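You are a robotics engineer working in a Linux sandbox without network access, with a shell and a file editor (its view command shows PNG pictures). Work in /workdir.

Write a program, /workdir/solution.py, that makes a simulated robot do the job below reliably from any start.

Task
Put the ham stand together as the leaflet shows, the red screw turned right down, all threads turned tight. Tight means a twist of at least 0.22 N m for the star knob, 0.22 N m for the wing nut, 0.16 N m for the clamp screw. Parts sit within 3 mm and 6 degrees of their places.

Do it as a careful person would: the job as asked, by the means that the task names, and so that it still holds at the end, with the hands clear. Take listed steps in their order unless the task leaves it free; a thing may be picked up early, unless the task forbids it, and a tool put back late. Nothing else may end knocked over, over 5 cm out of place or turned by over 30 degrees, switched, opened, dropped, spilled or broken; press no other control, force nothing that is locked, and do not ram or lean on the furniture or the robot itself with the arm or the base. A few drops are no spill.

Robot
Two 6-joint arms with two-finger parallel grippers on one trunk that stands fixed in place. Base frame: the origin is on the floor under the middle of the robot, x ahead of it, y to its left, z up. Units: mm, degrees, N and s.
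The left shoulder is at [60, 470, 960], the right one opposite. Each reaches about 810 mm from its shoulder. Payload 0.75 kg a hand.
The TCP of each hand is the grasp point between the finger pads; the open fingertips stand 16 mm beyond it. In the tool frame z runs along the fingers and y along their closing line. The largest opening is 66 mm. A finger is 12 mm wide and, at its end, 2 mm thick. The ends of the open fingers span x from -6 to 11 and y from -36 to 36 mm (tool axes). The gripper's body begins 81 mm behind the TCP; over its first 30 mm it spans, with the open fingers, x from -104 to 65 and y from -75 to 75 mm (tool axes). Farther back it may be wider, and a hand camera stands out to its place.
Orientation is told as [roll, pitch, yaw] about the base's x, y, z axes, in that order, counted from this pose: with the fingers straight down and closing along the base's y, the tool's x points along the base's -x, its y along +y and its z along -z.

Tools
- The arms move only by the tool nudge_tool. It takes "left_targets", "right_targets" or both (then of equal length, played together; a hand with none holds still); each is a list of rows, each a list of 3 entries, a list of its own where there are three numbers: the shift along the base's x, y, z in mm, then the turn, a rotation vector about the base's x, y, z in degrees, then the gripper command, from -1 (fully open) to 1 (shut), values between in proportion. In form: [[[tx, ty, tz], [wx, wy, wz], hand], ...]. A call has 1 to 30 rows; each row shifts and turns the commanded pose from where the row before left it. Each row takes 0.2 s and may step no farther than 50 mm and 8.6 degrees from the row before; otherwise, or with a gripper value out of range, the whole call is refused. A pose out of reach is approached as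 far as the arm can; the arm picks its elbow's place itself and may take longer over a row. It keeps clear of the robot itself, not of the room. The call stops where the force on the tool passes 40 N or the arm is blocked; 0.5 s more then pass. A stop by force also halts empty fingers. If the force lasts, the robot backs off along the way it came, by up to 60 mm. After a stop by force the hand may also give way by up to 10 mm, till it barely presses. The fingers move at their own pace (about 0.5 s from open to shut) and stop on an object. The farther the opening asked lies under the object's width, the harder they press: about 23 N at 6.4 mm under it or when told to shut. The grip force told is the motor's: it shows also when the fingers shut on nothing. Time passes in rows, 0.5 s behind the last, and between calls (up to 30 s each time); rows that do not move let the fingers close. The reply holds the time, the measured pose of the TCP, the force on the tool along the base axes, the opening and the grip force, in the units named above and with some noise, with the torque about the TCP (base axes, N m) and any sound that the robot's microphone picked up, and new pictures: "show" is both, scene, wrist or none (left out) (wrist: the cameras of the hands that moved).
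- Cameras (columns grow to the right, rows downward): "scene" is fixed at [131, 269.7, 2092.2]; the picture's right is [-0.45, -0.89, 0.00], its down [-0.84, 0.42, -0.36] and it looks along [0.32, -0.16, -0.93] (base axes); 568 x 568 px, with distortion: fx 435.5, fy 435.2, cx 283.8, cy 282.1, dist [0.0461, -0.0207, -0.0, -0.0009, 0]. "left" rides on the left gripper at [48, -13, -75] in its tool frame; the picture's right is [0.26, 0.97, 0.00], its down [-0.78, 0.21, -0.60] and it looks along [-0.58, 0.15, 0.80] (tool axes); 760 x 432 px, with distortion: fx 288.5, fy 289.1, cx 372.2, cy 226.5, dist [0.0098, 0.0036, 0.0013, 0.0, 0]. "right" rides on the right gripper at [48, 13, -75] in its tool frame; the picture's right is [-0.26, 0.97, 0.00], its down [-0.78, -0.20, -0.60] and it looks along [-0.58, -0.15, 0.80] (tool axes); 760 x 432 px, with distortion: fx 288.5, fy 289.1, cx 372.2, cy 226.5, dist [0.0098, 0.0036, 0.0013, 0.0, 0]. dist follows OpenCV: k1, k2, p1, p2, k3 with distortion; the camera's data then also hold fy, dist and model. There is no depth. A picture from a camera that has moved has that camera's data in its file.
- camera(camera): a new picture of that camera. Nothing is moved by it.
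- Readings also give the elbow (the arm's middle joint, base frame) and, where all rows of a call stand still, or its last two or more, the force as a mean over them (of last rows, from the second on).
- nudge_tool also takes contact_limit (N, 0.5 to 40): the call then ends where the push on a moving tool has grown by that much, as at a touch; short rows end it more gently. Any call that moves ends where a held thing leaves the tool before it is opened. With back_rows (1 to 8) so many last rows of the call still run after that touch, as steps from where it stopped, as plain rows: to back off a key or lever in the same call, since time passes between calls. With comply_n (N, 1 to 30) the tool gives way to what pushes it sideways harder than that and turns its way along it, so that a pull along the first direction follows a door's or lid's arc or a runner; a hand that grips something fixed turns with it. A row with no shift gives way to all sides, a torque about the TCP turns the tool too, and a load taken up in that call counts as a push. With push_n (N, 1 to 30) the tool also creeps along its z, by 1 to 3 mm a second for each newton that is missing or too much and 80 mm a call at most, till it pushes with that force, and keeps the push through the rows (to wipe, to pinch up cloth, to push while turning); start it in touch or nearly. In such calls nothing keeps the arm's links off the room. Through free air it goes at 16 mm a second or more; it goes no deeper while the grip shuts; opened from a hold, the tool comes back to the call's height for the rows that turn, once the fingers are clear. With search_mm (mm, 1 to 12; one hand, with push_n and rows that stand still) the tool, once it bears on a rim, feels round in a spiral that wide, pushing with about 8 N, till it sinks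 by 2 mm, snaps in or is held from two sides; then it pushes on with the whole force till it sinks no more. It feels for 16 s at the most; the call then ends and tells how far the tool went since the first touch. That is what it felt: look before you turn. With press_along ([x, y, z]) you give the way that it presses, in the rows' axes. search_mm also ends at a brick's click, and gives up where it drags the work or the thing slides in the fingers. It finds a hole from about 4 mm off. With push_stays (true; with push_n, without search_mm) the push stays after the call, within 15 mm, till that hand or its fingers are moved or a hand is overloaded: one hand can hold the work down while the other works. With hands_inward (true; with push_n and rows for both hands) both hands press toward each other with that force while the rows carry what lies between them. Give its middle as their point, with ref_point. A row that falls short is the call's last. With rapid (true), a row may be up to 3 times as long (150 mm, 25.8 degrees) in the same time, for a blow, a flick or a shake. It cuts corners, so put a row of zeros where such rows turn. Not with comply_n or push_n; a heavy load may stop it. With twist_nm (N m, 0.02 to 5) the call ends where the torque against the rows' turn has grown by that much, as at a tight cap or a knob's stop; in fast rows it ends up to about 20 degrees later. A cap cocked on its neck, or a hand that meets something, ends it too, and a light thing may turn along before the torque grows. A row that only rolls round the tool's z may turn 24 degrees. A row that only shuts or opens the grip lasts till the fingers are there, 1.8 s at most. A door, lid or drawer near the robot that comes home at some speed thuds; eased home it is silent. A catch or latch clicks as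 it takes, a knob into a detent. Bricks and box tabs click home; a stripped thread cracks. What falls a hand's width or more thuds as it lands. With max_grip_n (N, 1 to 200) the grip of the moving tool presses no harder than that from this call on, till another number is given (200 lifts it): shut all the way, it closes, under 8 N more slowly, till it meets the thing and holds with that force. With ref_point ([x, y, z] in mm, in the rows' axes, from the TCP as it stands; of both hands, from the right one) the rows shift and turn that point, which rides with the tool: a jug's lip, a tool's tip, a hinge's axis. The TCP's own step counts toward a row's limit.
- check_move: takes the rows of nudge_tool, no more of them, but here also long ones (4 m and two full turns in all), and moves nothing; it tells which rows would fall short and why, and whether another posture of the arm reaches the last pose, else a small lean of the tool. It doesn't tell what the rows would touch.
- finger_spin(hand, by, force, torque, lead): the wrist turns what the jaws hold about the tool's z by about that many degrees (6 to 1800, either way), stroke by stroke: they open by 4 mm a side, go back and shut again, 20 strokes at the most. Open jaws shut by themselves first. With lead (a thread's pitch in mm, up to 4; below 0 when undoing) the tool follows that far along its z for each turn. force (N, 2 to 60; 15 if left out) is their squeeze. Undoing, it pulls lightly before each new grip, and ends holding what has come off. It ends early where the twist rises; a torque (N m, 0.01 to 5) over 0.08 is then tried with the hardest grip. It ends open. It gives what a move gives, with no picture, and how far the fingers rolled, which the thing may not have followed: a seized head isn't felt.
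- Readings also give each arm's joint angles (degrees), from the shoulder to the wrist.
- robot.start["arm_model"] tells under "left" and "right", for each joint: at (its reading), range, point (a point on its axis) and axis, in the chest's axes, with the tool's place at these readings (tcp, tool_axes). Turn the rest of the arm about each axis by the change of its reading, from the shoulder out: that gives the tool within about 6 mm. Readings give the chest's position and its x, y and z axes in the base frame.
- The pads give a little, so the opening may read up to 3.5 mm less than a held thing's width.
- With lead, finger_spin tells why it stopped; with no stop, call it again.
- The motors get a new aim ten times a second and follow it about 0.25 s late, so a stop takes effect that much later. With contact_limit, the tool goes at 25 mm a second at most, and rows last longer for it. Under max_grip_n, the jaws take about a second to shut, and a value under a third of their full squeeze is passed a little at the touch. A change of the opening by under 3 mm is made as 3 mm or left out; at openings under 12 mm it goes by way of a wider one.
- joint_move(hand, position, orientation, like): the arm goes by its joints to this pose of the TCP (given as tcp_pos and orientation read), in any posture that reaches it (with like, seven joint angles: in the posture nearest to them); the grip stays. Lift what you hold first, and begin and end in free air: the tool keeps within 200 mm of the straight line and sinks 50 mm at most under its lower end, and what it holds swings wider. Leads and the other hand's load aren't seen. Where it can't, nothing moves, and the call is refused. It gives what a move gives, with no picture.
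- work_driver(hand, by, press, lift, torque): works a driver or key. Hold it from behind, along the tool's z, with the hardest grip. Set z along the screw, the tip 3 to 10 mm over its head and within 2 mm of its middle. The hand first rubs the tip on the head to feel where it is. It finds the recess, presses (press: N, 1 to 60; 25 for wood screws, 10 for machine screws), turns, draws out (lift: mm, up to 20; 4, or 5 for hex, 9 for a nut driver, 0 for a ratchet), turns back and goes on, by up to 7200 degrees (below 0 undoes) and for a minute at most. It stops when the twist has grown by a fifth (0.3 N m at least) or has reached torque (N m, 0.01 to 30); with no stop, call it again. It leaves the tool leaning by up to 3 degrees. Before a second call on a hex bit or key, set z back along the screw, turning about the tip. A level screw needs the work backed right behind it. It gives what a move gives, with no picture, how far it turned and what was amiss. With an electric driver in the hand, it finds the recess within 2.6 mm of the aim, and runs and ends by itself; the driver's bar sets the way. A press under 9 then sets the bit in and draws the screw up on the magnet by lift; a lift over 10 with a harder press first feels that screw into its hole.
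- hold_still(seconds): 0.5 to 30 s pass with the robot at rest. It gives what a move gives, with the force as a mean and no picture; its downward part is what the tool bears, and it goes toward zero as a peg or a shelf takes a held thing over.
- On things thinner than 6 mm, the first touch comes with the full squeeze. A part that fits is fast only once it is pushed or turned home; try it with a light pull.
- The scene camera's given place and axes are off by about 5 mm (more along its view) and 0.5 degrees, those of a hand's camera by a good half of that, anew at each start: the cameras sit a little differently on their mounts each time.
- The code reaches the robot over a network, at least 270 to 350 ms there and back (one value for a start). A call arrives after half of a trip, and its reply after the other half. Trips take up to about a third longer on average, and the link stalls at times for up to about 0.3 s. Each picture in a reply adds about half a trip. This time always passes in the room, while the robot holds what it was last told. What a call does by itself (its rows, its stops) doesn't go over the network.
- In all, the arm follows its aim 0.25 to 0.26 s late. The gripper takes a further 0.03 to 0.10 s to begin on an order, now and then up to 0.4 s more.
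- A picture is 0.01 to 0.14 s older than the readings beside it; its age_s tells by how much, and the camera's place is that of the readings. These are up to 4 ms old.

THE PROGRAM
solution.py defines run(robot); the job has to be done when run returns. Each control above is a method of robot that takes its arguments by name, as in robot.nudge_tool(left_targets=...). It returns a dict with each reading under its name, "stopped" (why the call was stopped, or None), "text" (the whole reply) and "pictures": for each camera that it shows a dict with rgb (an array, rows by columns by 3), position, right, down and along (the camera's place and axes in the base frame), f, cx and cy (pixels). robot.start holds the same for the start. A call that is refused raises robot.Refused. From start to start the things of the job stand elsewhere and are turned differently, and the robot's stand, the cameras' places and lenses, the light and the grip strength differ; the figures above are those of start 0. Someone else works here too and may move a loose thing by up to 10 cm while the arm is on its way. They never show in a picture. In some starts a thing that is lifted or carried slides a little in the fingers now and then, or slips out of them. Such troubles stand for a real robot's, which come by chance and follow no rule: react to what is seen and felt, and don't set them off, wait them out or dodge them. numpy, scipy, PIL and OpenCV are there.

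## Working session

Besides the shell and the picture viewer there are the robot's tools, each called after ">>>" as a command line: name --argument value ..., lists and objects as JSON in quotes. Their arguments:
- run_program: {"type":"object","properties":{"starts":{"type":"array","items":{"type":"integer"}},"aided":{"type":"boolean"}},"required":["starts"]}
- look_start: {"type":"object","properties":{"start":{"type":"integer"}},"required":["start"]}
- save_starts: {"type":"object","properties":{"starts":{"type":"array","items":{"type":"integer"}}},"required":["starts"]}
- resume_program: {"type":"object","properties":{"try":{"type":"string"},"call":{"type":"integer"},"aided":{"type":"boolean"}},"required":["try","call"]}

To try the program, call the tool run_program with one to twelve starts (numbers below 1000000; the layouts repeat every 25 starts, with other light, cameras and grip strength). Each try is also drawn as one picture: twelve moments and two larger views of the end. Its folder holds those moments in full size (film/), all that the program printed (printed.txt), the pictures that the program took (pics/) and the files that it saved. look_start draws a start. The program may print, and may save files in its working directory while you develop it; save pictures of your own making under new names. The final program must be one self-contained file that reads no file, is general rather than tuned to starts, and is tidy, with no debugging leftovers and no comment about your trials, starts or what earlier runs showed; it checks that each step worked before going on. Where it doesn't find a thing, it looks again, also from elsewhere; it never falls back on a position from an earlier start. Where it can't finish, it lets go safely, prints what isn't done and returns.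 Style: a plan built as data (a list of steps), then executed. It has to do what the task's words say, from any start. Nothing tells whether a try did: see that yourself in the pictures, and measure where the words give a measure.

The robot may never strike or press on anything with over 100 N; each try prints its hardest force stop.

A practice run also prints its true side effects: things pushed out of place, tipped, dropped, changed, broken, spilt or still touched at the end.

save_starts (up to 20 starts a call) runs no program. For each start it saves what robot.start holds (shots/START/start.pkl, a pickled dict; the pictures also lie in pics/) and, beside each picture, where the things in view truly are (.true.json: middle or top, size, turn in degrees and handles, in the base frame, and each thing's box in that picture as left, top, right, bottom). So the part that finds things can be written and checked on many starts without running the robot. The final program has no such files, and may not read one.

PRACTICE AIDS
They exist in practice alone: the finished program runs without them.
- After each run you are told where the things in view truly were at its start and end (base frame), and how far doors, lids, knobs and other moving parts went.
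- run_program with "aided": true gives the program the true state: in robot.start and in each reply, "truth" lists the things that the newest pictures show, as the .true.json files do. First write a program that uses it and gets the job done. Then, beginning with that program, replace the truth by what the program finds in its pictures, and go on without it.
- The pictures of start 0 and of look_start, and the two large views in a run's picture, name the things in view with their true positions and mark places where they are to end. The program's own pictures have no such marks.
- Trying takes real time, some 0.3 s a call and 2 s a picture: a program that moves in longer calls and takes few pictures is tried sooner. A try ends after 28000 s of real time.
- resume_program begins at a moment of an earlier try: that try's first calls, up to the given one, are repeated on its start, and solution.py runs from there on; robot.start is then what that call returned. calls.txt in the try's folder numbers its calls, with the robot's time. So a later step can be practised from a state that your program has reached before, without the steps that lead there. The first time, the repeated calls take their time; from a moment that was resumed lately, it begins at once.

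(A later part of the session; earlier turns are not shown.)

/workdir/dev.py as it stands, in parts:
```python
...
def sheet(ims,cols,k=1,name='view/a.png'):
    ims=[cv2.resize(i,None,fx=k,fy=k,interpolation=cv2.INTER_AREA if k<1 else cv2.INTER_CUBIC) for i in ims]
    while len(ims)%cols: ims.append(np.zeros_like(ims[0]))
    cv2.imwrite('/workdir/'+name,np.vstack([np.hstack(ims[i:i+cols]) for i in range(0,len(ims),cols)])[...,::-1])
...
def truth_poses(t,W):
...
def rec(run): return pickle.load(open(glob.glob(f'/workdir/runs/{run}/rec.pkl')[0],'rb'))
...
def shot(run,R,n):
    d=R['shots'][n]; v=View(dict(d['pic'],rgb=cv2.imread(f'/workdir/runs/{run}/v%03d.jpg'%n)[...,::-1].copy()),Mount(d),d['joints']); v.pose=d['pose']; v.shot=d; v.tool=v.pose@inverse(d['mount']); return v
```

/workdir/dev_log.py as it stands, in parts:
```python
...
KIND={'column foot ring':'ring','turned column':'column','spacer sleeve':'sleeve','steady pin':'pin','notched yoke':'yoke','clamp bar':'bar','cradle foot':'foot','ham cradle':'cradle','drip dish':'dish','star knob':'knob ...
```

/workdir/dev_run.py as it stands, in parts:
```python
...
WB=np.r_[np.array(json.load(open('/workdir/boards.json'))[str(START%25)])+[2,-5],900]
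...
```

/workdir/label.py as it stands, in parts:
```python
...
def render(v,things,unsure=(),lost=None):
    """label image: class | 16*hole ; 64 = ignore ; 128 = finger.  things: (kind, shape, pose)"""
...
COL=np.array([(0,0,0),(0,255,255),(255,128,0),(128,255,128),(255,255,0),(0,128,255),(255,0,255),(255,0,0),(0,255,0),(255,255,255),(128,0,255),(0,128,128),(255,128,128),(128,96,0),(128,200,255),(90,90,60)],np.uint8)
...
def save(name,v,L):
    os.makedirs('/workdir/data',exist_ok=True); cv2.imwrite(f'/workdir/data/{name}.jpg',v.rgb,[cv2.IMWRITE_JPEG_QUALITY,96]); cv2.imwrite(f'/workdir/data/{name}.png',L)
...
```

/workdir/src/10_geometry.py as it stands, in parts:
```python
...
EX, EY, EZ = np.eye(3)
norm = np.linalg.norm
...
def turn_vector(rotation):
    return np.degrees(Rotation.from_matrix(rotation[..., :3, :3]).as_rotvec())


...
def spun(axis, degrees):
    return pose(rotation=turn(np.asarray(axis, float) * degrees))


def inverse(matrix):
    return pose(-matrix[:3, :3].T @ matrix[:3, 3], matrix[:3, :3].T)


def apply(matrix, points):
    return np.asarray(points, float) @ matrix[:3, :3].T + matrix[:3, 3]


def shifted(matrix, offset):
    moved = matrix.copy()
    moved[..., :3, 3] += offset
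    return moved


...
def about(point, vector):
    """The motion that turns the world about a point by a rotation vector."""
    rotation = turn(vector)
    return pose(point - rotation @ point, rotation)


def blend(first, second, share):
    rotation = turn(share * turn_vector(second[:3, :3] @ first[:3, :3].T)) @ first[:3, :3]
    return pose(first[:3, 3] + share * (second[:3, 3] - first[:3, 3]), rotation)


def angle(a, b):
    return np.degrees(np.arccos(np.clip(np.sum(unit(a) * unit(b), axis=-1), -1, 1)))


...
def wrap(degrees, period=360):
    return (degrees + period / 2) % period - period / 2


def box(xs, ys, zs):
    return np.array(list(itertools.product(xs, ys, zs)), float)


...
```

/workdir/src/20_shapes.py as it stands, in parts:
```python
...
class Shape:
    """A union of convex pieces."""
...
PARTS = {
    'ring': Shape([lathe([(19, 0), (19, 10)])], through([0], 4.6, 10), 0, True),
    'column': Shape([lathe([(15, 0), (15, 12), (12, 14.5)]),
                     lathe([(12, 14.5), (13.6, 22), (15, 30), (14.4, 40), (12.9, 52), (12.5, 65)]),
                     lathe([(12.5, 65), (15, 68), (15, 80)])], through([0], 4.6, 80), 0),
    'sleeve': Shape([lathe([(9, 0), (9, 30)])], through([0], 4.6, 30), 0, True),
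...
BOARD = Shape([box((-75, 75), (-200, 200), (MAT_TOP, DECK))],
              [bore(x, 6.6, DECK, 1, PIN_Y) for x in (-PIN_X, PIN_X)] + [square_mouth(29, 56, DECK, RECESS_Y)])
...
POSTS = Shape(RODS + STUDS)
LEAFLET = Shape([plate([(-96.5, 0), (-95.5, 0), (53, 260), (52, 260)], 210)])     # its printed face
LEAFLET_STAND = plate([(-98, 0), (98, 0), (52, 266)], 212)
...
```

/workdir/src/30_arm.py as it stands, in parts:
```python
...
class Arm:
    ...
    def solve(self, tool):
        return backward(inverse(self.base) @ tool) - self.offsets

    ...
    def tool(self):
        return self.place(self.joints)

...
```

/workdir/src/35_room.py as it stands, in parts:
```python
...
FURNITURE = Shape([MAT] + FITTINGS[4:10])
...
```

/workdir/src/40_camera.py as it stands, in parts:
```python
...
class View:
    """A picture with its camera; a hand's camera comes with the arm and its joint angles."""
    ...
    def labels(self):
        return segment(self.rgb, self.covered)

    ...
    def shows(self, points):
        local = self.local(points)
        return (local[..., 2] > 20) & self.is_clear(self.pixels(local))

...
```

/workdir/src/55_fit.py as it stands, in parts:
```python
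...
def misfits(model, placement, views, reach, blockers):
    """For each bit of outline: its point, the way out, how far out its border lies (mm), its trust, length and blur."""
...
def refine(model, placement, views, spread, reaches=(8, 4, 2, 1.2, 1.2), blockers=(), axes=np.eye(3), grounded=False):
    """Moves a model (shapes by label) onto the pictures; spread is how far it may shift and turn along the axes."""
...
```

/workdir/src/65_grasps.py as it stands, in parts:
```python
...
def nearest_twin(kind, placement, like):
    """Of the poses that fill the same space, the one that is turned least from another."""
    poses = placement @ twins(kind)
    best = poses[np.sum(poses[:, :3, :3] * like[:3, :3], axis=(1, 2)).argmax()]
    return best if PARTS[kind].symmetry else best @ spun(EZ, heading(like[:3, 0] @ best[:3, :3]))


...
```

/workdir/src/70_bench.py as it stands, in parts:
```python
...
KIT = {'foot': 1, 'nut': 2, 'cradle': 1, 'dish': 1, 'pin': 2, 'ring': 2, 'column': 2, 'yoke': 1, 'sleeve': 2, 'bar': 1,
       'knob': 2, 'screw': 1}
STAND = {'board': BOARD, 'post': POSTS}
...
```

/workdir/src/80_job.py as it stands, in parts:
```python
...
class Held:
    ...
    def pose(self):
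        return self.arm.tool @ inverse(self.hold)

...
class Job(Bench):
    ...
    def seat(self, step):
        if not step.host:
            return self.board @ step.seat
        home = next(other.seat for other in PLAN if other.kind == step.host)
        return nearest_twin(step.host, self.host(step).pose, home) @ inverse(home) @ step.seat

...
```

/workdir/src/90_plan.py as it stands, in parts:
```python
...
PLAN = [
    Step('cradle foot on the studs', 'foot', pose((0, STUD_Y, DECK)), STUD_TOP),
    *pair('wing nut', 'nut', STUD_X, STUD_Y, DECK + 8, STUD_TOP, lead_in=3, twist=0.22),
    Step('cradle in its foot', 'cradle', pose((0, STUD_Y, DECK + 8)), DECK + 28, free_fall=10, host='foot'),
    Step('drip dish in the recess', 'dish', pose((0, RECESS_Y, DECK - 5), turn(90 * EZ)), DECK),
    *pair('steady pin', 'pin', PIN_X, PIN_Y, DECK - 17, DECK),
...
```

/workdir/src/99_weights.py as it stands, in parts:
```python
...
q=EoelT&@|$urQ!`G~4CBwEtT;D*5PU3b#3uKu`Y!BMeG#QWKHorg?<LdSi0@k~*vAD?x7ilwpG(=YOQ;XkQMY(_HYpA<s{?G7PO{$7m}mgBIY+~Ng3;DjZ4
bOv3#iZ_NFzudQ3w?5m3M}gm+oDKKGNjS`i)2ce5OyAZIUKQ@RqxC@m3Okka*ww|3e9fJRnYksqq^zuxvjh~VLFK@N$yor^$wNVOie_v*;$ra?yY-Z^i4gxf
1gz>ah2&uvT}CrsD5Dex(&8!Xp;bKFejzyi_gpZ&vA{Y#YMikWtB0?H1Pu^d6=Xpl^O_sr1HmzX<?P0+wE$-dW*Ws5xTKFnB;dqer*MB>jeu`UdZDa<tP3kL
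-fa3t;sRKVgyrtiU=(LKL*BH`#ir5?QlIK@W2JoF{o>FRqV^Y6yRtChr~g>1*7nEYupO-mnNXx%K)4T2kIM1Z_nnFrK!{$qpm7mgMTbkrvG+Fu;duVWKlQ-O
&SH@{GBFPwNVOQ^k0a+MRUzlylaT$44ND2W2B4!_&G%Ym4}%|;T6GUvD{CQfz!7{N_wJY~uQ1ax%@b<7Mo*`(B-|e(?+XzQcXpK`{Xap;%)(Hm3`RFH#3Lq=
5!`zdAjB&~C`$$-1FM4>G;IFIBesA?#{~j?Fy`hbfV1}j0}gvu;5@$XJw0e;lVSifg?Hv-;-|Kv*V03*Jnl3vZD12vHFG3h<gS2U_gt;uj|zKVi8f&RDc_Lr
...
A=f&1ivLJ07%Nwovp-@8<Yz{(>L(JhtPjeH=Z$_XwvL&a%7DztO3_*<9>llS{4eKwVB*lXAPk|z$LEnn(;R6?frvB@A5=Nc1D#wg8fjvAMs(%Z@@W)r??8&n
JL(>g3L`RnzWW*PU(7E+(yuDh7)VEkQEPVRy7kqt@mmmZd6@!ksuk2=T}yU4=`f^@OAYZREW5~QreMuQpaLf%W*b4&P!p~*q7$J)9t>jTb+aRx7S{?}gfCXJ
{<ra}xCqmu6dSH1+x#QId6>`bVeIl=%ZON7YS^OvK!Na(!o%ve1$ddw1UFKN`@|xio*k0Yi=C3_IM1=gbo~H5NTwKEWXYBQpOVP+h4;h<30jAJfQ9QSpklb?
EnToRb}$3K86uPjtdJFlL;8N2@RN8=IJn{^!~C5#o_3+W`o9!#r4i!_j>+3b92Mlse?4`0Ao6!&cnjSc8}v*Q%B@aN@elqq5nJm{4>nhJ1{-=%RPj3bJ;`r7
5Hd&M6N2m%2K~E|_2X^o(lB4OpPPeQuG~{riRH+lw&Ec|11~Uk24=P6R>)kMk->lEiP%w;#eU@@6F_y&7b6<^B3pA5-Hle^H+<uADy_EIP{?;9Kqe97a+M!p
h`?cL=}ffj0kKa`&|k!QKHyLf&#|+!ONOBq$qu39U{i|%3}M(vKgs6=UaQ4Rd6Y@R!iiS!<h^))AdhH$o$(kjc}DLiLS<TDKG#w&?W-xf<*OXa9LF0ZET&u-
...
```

View /workdir/view/a.png

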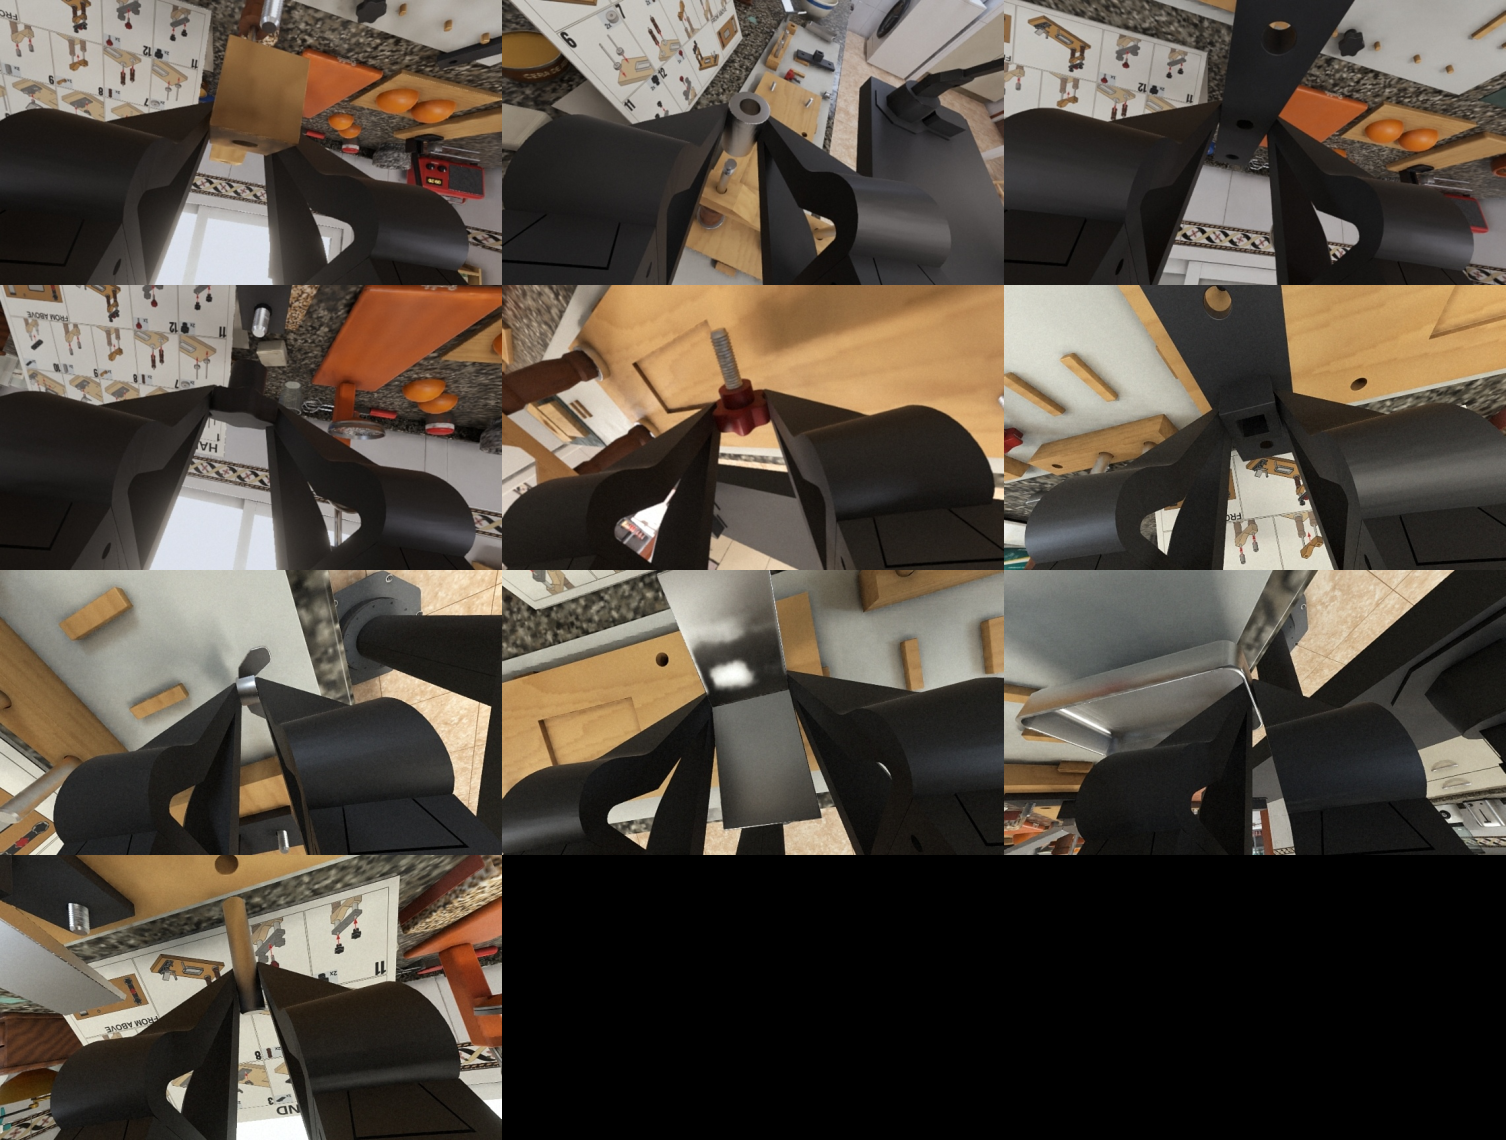

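```bash
cd /workdir && export OPENBLAS_NUM_THREADS=1 && cat > lab3.py <<'E'
# usage: lab3.py RUN...  labels the views of dev runs (rec.pkl) into data/ ; poses kept in runs/RUN/lab.pkl
from label import *
import dev,collections
cv2.setNumThreads(1)
View.border=grad_border
def load(run,R,n):
    v=shot(run,R,n); h=v.shot['held']
    if h and v.opening>h[2]['width']-5: v.opening=max(v.opening,h[2]['width']-.5)
    return v
def pivot(v,T): return inverse(v.pose)@T
def rows_fit(rows,centre,spread,reach,gone=np.zeros(6)):
    slope=np.c_[rows[:,3:6],np.radians(np.cross(rows[:,:3]-centre,rows[:,3:6]))]; off,trust,length,blur=rows[:,6:].T; prior=np.diag(np.array(spread,float)**-2); step=np.zeros(6)
    for tol in (1,.5,.3):
        w=trust*length/10/blur**2/(1+((off-slope@step)/np.maximum(tol*reach,1.2*blur))**2); step=np.linalg.solve(slope.T@(slope*w[:,None])+prior,slope.T@(w*off)-prior@gone)
    return step
def support(kind,T,views,bl):
    r=misfits({kind:PARTS[kind]},T,views,.8,bl)
    return float((r[:,7]/(1+(r[:,6]/(1.5*r[:,9]))**4))@(r[:,8]/r[:,9])/((r[:,8]/r[:,9]).sum()+1e-9))
def label_run(run):
    R=rec(run); S=R['shots']; WB=R['WB']; N=len(S); first=next(s['no'] for s in S if not s['tag'].startswith('find_board'))
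    known=next(s for s in S if s['parts'] and s['step'] is not None); ep=collections.defaultdict(list); seg=collections.Counter(); was={}; keys=[]
    V=cache(lambda n:load(run,R,n)); V=__import__('functools').lru_cache(40)(lambda n:load(run,R,n))
    for s in S[first:]:
        parts=s['parts'] if s['step'] is not None else known['parts']; hid=s['held'] and s['held'][0]; tool=s['pose']@inverse(s['mount']); bel=[]
        for k,T,seated,i in parts:
            if i==hid: T=tool@inverse(s['held'][1])
            for f in s['fits']:
                if f[0]==k and f[2] and norm(f[1][:3,3]-T[:3,3])<40 and (f[2]!='held' or i==hid): T=f[1]
            turning=seated and s['step'] is not None and k==PLAN[int(s['step'])].kind and any(f[2]=='thread' for f in s['fits']) and norm(T[:2,3]-PLAN[int(s['step'])].seat[:2,3])<15
            state=(i==hid,turning and s['no'])
            if was.get(i,state)!=state and not (was[i][1] and not turning): seg[i]+=1
            was[i]=state; bel.append((k,T,i,i==hid))
        tr=[t for t in s['truth'] if t['name'] in KIND]; used=set()
        for t in tr:
            k=KIND[t['name']]; c=np.array(t['centre'])-WB; C=[b for b in bel if b[0]==k and b[2] not in used]
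            b=min(C,key=lambda b:norm(apply(b[1],PARTS[k].middle)-c),default=None)
            if b and norm(apply(b[1],PARTS[k].middle)-c)>30: b=None
            if b: used.add(b[2])
            if b and b[3]: key=('h',k,b[2],seg[b[2]])
            else:
                sig=np.r_[c,t['yaw']*(PARTS[k].symmetry>0 or t['tilt']%180>0),t['tilt']]; key=next((q for q in keys if q[1]==k and abs(wrap(np.array(q[2])-sig)).max()<1.1),None)
                if not key: key=('t',k,tuple(sig)); keys.append(key)
            ep[key].append((s['no'],t,b and b[1]))
        for k,T,i,h in bel:
            if i not in used and sum(KIND[t['name']]==k for t in tr)<KIT[k]: ep[('h' if h else 'b',k,i,seg[i])].append((s['no'],None,T))
    for key,E in list(ep.items()):      # split holds that slid
        if key[0]=='h' and all(t for n,t,T in E):
            c=[apply(inverse(S[n]['pose']),t['centre']-WB) for n,t,T in E]; cut=[0]
            for j in range(1,len(E)):
                if norm(c[j]-np.mean(c[cut[-1]:j],0))>2.6: cut.append(j)
            if len(cut)>1:
                del ep[key]
                for a,b in zip(cut,cut[1:]+[len(E)]): ep[key+(a,)]=E[a:b]
    stand=[(BOARD,np.eye(4)),(POSTS,np.eye(4)),(FURNITURE,np.eye(4))]; items=collections.defaultdict(list); rough=collections.defaultdict(list)
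    for key,E in ep.items():
        for n,t,T in E:
            if T is not None: rough[n].append((key,PARTS[key[1]],T))
    for key,E in ep.items():
        k=key[1]; sh=PARTS[k]; n,t,B=E[-1]; model={k:sh}; loose=t is None
        if key[0]=='h':
            views=[copy_view(V(n)) for n,t,T in E][:8]; cands=[]
            for v in views: v.pose=np.eye(4)
            for n,t,T in E[:8]:
                if t: X=min((nearest_twin(k,X,T) for X in truth_poses(t,WB)),key=lambda X:norm(turn_vector(inverse(X)@T)),default=T); cands.append(inverse(S[n]['pose'])@X)
                else: cands.append(inverse(S[n]['pose'])@T)
            cands=[nearest_twin(k,X,cands[0]) for X in cands]; M=cands[0]
            for j,X in enumerate(cands[1:]): M=blend(M,X,1/(j+2))
            cands=[M,inverse(S[E[0][0]]['pose'])@E[0][2]]; bl=[]; spread=(.5,.5,.7,.7,.7,.7)
        else:
            c=apply(B,sh.middle) if loose else t['centre']-WB; ns=sorted((n for n,_,_ in E),key=lambda n:norm(S[n]['pose'][:3,3]-c)); views=[]
            for m in ns:
                loc=apply(inverse(S[m]['pose']),c)
                if loc[2]>20 and abs(loc[0])<1.3*loc[2] and -.8*loc[2]<loc[1]<.7*loc[2] and V(m).shows(apply(B if B is not None else pose(c-sh.middle),sh.corners)).mean()>.3: views.append(V(m))
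                if len(views)>=7: break
            cands=[B] if loose else truth_poses(t,WB)+([shifted(B,c-apply(B,sh.middle))] if B is not None and t['tilt']%180 and abs(angle(B[:3,2],EZ)-t['tilt'])<4 else [])
            if loose and sh.symmetry and B[2,2]>.95: cands=[B@spun(EZ,a) for a in range(0,360//sh.symmetry,15)]
            bl=stand+[(s2,T) for q,s2,T in rough[ns[0]] if q!=key and q[0]!='h' and norm(T[:3,3]-c)<120]; spread=(.6,.6,.6,.8,.8,.8)
        if loose: spread=(1.5,1.5,1.5,3,3,5)
        fits=[refine(model,X,views,spread,(2.5,1.5,1,.8) if loose else (1.5,1,.8),bl) for X in cands]
        sc=[support(k,f.pose,views,bl)+.04*(j==0 and key[0]=='h') for j,f in enumerate(fits)]; j=int(np.argmax(sc)); T=fits[j].pose
        if os.environ.get('VERB') and (sc[j]<.45 or loose) and views: print(run,key[0],k,E[0][0],E[-1][0],'loose'*loose,'%.2f'%sc[j],flush=True)
        for n,t,_ in E: items[n].append(dict(kind=k,pose=S[n]['pose']@T if key[0]=='h' else T,held=key[0]=='h',loose=loose,score=sc[j]))
    L0=known['scenery'][0]; TL=fit_rigid(LEAFLET_STAND,L0); out={}
    TL=refine({'leaflet':LEAFLET},TL,[V(n) for n in range(first,first+24,2)],(3,3,.3,.05,.05,1),(5,3,2,1.5)).pose
    board=np.eye(4)
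    for n in range(first,N):
        v=copy_view(V(n)); it=items[n]; eye=v.pose[:3,3]; allb=[(PARTS[i['kind']],i['pose']) for i in it]
        near=[i for i in it if norm(i['pose'][:3,3]-eye)<330 and v.shows(apply(i['pose'],PARTS[i['kind']].corners)).any()]
        def others(i): return stand+[(PARTS[o['kind']],o['pose']) for o in near if o is not i]
        if S[n]['step'] is not None:
            P0=v.pose; tot=np.zeros(6)
            for reach in (1.8,1):
                rows=np.vstack([misfits({i['kind']:PARTS[i['kind']]},i['pose'],[v],reach,others(i)) for i in near if not i['held']]+[misfits(STAND,board,[v],reach,[(PARTS[o['kind']],o['pose']) for o in near])])
                rows[:,8]*=np.minimum(1,(120/norm(rows[:,:3]-eye,axis=1))**2); st=rows_fit(rows,eye,(.5,.5,.5,.15,.15,.15),reach,tot); tot+=st; v.pose=inverse(shifted(about(eye,st[3:]),st[:3]))@v.pose
            for i in it:
                if i['held']: i['pose']=v.pose@inverse(P0)@i['pose']
        un=[(Shape([LEAFLET_STAND]),TL)]
        for i in near:
            sh=PARTS[i['kind']]
            if not i['held'] and norm(i['pose'][:3,3]-eye)<220: i['pose']=refine({i['kind']:sh},i['pose'],[v],(.25,.25,.25,.3,.3,.3),(1,),others(i)).pose
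            if i['loose'] and (i['score']<.4 or support(i['kind'],i['pose'],[v],others(i))<.25): i['bad']=True; un.append((Shape([box(*zip(sh.low-8,sh.high+8))]),i['pose']))
        lost=any(sum(i['kind']==k for i in it)<KIT[k] for k in KIT)
        L=render(v,[(i['kind'],PARTS[i['kind']],i['pose']) for i in it]+[('leaflet',LEAFLET,TL)],un,((-150,-660),(280,-50)) if lost else None); out[n]=dict(pose=v.pose,items=it,opening=v.opening)
        busy=S[n]['step'] is not None and PLAN[int(S[n]['step'])].kind
        if not (busy=='nut' and int(run[:3])==14 and n%3): save(f'{run}_{n:03d}',v,L)
    pickle.dump(out,open(f'runs/{run}/lab.pkl','wb'))
def copy_view(v):
    import copy; v.covered; v.clear; return copy.copy(v)
def fit_rigid(A,B):
    a,b=A.mean(0),B.mean(0); U,_,W=np.linalg.svd((B-b).T@(A-a)); Rm=U@np.diag([1,1,np.linalg.det(U@W)])@W; return pose(b-Rm@a,Rm)
if __name__=='__main__':
    for run in sys.argv[1:]: t0=time.time(); label_run(run.split('/')[-1]); print(run,int(time.time()-t0),flush=True)
E
cat > v3.py <<'E'
# v3.py GLOB [step] [offset] : contact sheet of labelled data
from label import *
F=sorted(glob.glob('data/%s.jpg'%sys.argv[1])); ims=[]
F=[f for f in F if int(f[-7:-4]) in eval('[%s]'%sys.argv[2])] if len(sys.argv)>2 else F
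for f in F[:20]:
    im=cv2.imread(f); L=cv2.imread(f[:-3]+'png',0); e=cv2.morphologyEx(L,cv2.MORPH_GRADIENT,np.ones((2,2),np.uint8))>0
    C=cv2.dilate(np.where(L<64,L&15,0).astype(np.uint8),np.ones((2,2),np.uint8)); im=np.clip(im*1.25,0,255).astype(np.uint8); im[(L&64)>0]//=2; im[e]=np.where(C[e][:,None]>0,COL[C[e]],(255,0,0))
    im=im[:330,190:570].copy(); cv2.putText(im,f[-14:-4],(3,14),0,.5,(255,255,0)); ims.append(im)
sheet(ims,4)
E
VERB=1 timeout 570 python lab3.py 014_start1
```

```text
014_start1 b screw 6 161 loose 0.64
014_start1 b nut 6 185 loose 0.41
014_start1 t column 70 185  0.42
014_start1 t sleeve 114 185  0.23
014_start1 t dish 140 185  0.37
014_start1 b sleeve 160 175 loose 0.00
014_start1 h screw 162 167 loose 0.90
014_start1 b screw 168 169 loose 0.86
014_start1 h screw 170 174 loose 0.93
014_start1 b screw 175 175 loose 0.76
014_start1 b screw 176 176 loose 0.92
014_start1 b screw 177 177 loose 0.95
014_start1 b screw 178 178 loose 0.94
014_start1 b screw 179 179 loose 0.95
014_start1 b screw 180 180 loose 0.91
014_start1 b screw 181 181 loose 0.92
014_start1 b screw 182 182 loose 0.96
014_start1 b screw 183 183 loose 0.95
014_start1 b screw 184 184 loose 0.92
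014_start1 b screw 185 185 loose 0.94
014_start1 28
```

```bash
cd /workdir && export OPENBLAS_NUM_THREADS=1 && rm -f view/*.png && python v3.py '014_start1_*' '43,49,58,68,70,88,92,104,107,114,125,128,137,140,143,150,163,172,177,183'
```

```text
(no output)
```

View /workdir/view/a.png

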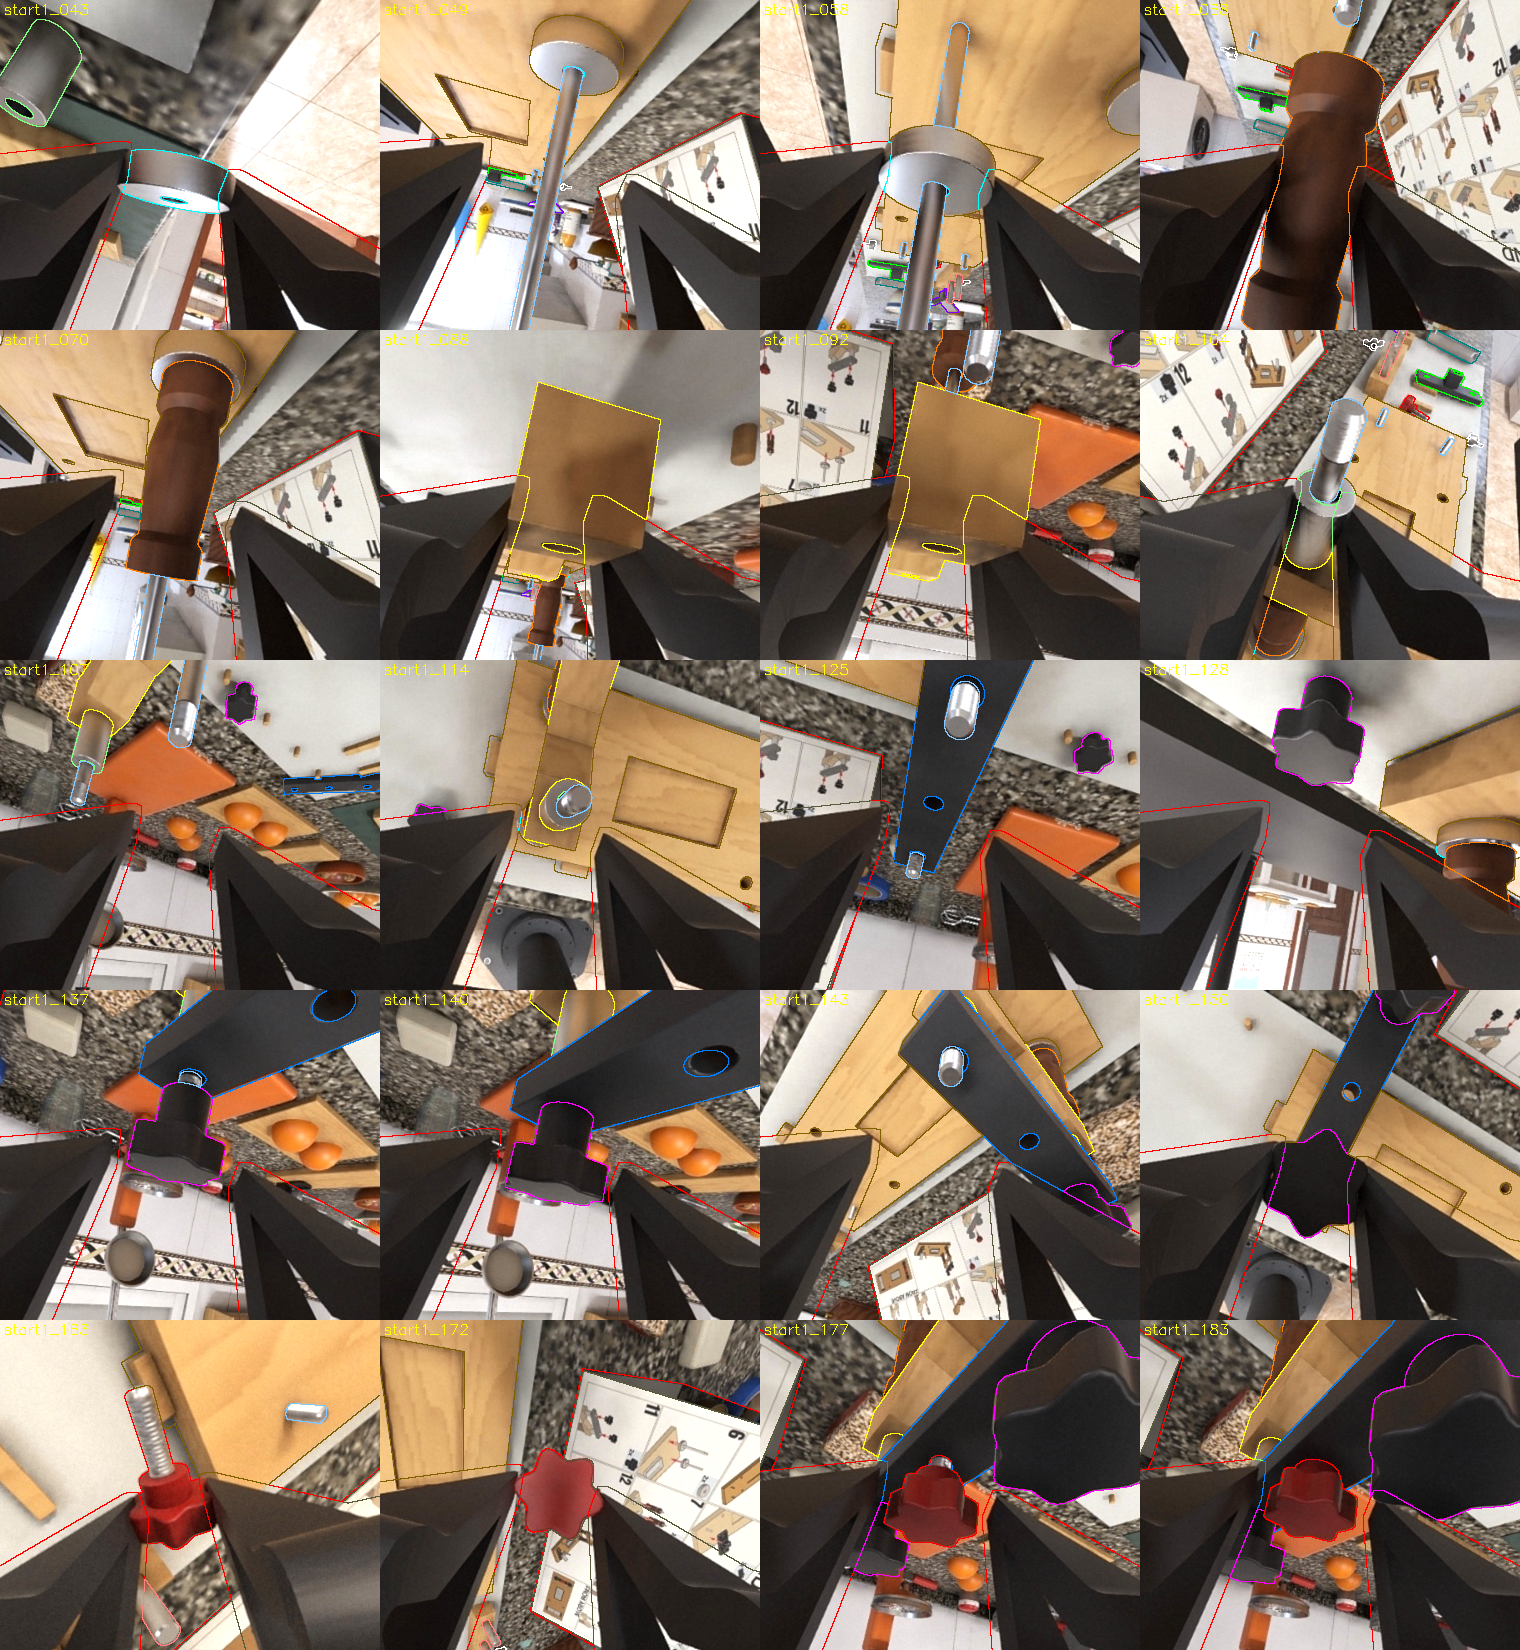

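```bash
cd /workdir && export OPENBLAS_NUM_THREADS=1 && pkill -f train.py; (VERB=1 python lab3.py 014_start0 014_start2 014_start4 013_start0 013_start2 > ta.log 2>&1 &) ; VERB=1 python lab3.py 014_start3 014_start5 013_start1 013_start3 > tb.log 2>&1; sleep 45; grep -v ' 0.[6-9][0-9]$' ta.log tb.log | cut -d: -f2- | head -90
```

```text
014_start0 b nut 6 49 loose 0.54
014_start0 b nut 55 281 loose 0.49
014_start0 t nut 67 123  0.39
014_start0 h nut 166 174  0.39
014_start0 h nut 194 197 loose 0.32
014_start0 38
014_start2 b nut 60 281 loose 0.56
014_start2 t nut 120 212  0.39
014_start2 46
014_start4 b nut 6 280 loose 0.54
014_start4 t nut 95 184  0.35
014_start4 h nut 128 150  0.45
014_start4 b nut 151 152 loose 0.19
014_start3 b screw 6 164 loose 0.55
014_start3 b nut 6 201 loose 0.34
014_start3 t sleeve 106 201  0.36
014_start3 31
014_start5 t foot 6 200  0.40
014_start5 b screw 6 177 loose 0.57
014_start5 b nut 6 200 loose 0.53
014_start5 t nut 58 200  0.42
014_start5 t ring 76 200  0.44
014_start5 t column 87 200  0.35
014_start5 t column 98 200  0.37
014_start5 t sleeve 130 200  0.29
014_start5 t knob 151 152  0.40
014_start5 29
Traceback (most recent call last):
  File "/workdir/lab3.py", line 112, in <module>
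    for run in sys.argv[1:]: t0=time.time(); label_run(run.split('/')[-1]); print(run,int(time.time()-t0),flush=True)
                                             ~~~~~~~~~^^^^^^^^^^^^^^^^^^^^
  File "/workdir/lab3.py", line 20, in label_run
    R=rec(run); S=R['shots']; WB=R['WB']; N=len(S); first=next(s['no'] for s in S if not s['tag'].startswith('find_board'))
  File "/workdir/dev.py", line 63, in rec
    def rec(run): return pickle.load(open(glob.glob(f'/workdir/runs/{run}/rec.pkl')[0],'rb'))
                         ~~~~~~~~~~~^^^^^^^^^^^^^^^^^^^^^^^^^^^^^^^^^^^^^^^^^^^^^^^^^^^^^^^^^
EOFError: Ran out of input
```

```bash
cd /workdir && export OPENBLAS_NUM_THREADS=1 && sleep 20; tail -3 ta.log; ls -la runs/013*/rec.pkl; ls data | grep -c jpg; rm -f view/*.png && python v3.py '014_start0_*' '43,47,49,54,57,60,66,69,72,168,171,195,222,230,234,243,249,253,262,270'; grep STEP runs/014_start0/log.txt
```

```text
    def rec(run): return pickle.load(open(glob.glob(f'/workdir/runs/{run}/rec.pkl')[0],'rb'))
                         ~~~~~~~~~~~^^^^^^^^^^^^^^^^^^^^^^^^^^^^^^^^^^^^^^^^^^^^^^^^^^^^^^^^^
EOFError: Ran out of input
-rw-r--r-- 1 agent agent  65548 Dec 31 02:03 runs/013_start0/rec.pkl
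-rw-r--r-- 1 agent agent 131108 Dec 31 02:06 runs/013_start1/rec.pkl
-rw-r--r-- 1 agent agent  65548 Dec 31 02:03 runs/013_start2/rec.pkl
-rw-r--r-- 1 agent agent  65548 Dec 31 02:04 runs/013_start3/rec.pkl
2312
[78 198] STEP 0 cradle foot on the studs
[125 270] STEP 1 far wing nut
[480 835] STEP 2 near wing nut
[891 1506] STEP 3 cradle in its foot
[939 1591] STEP 4 drip dish in the recess
[1032 1744] STEP 5 far steady pin
[1085 1826] STEP 6 near steady pin
```

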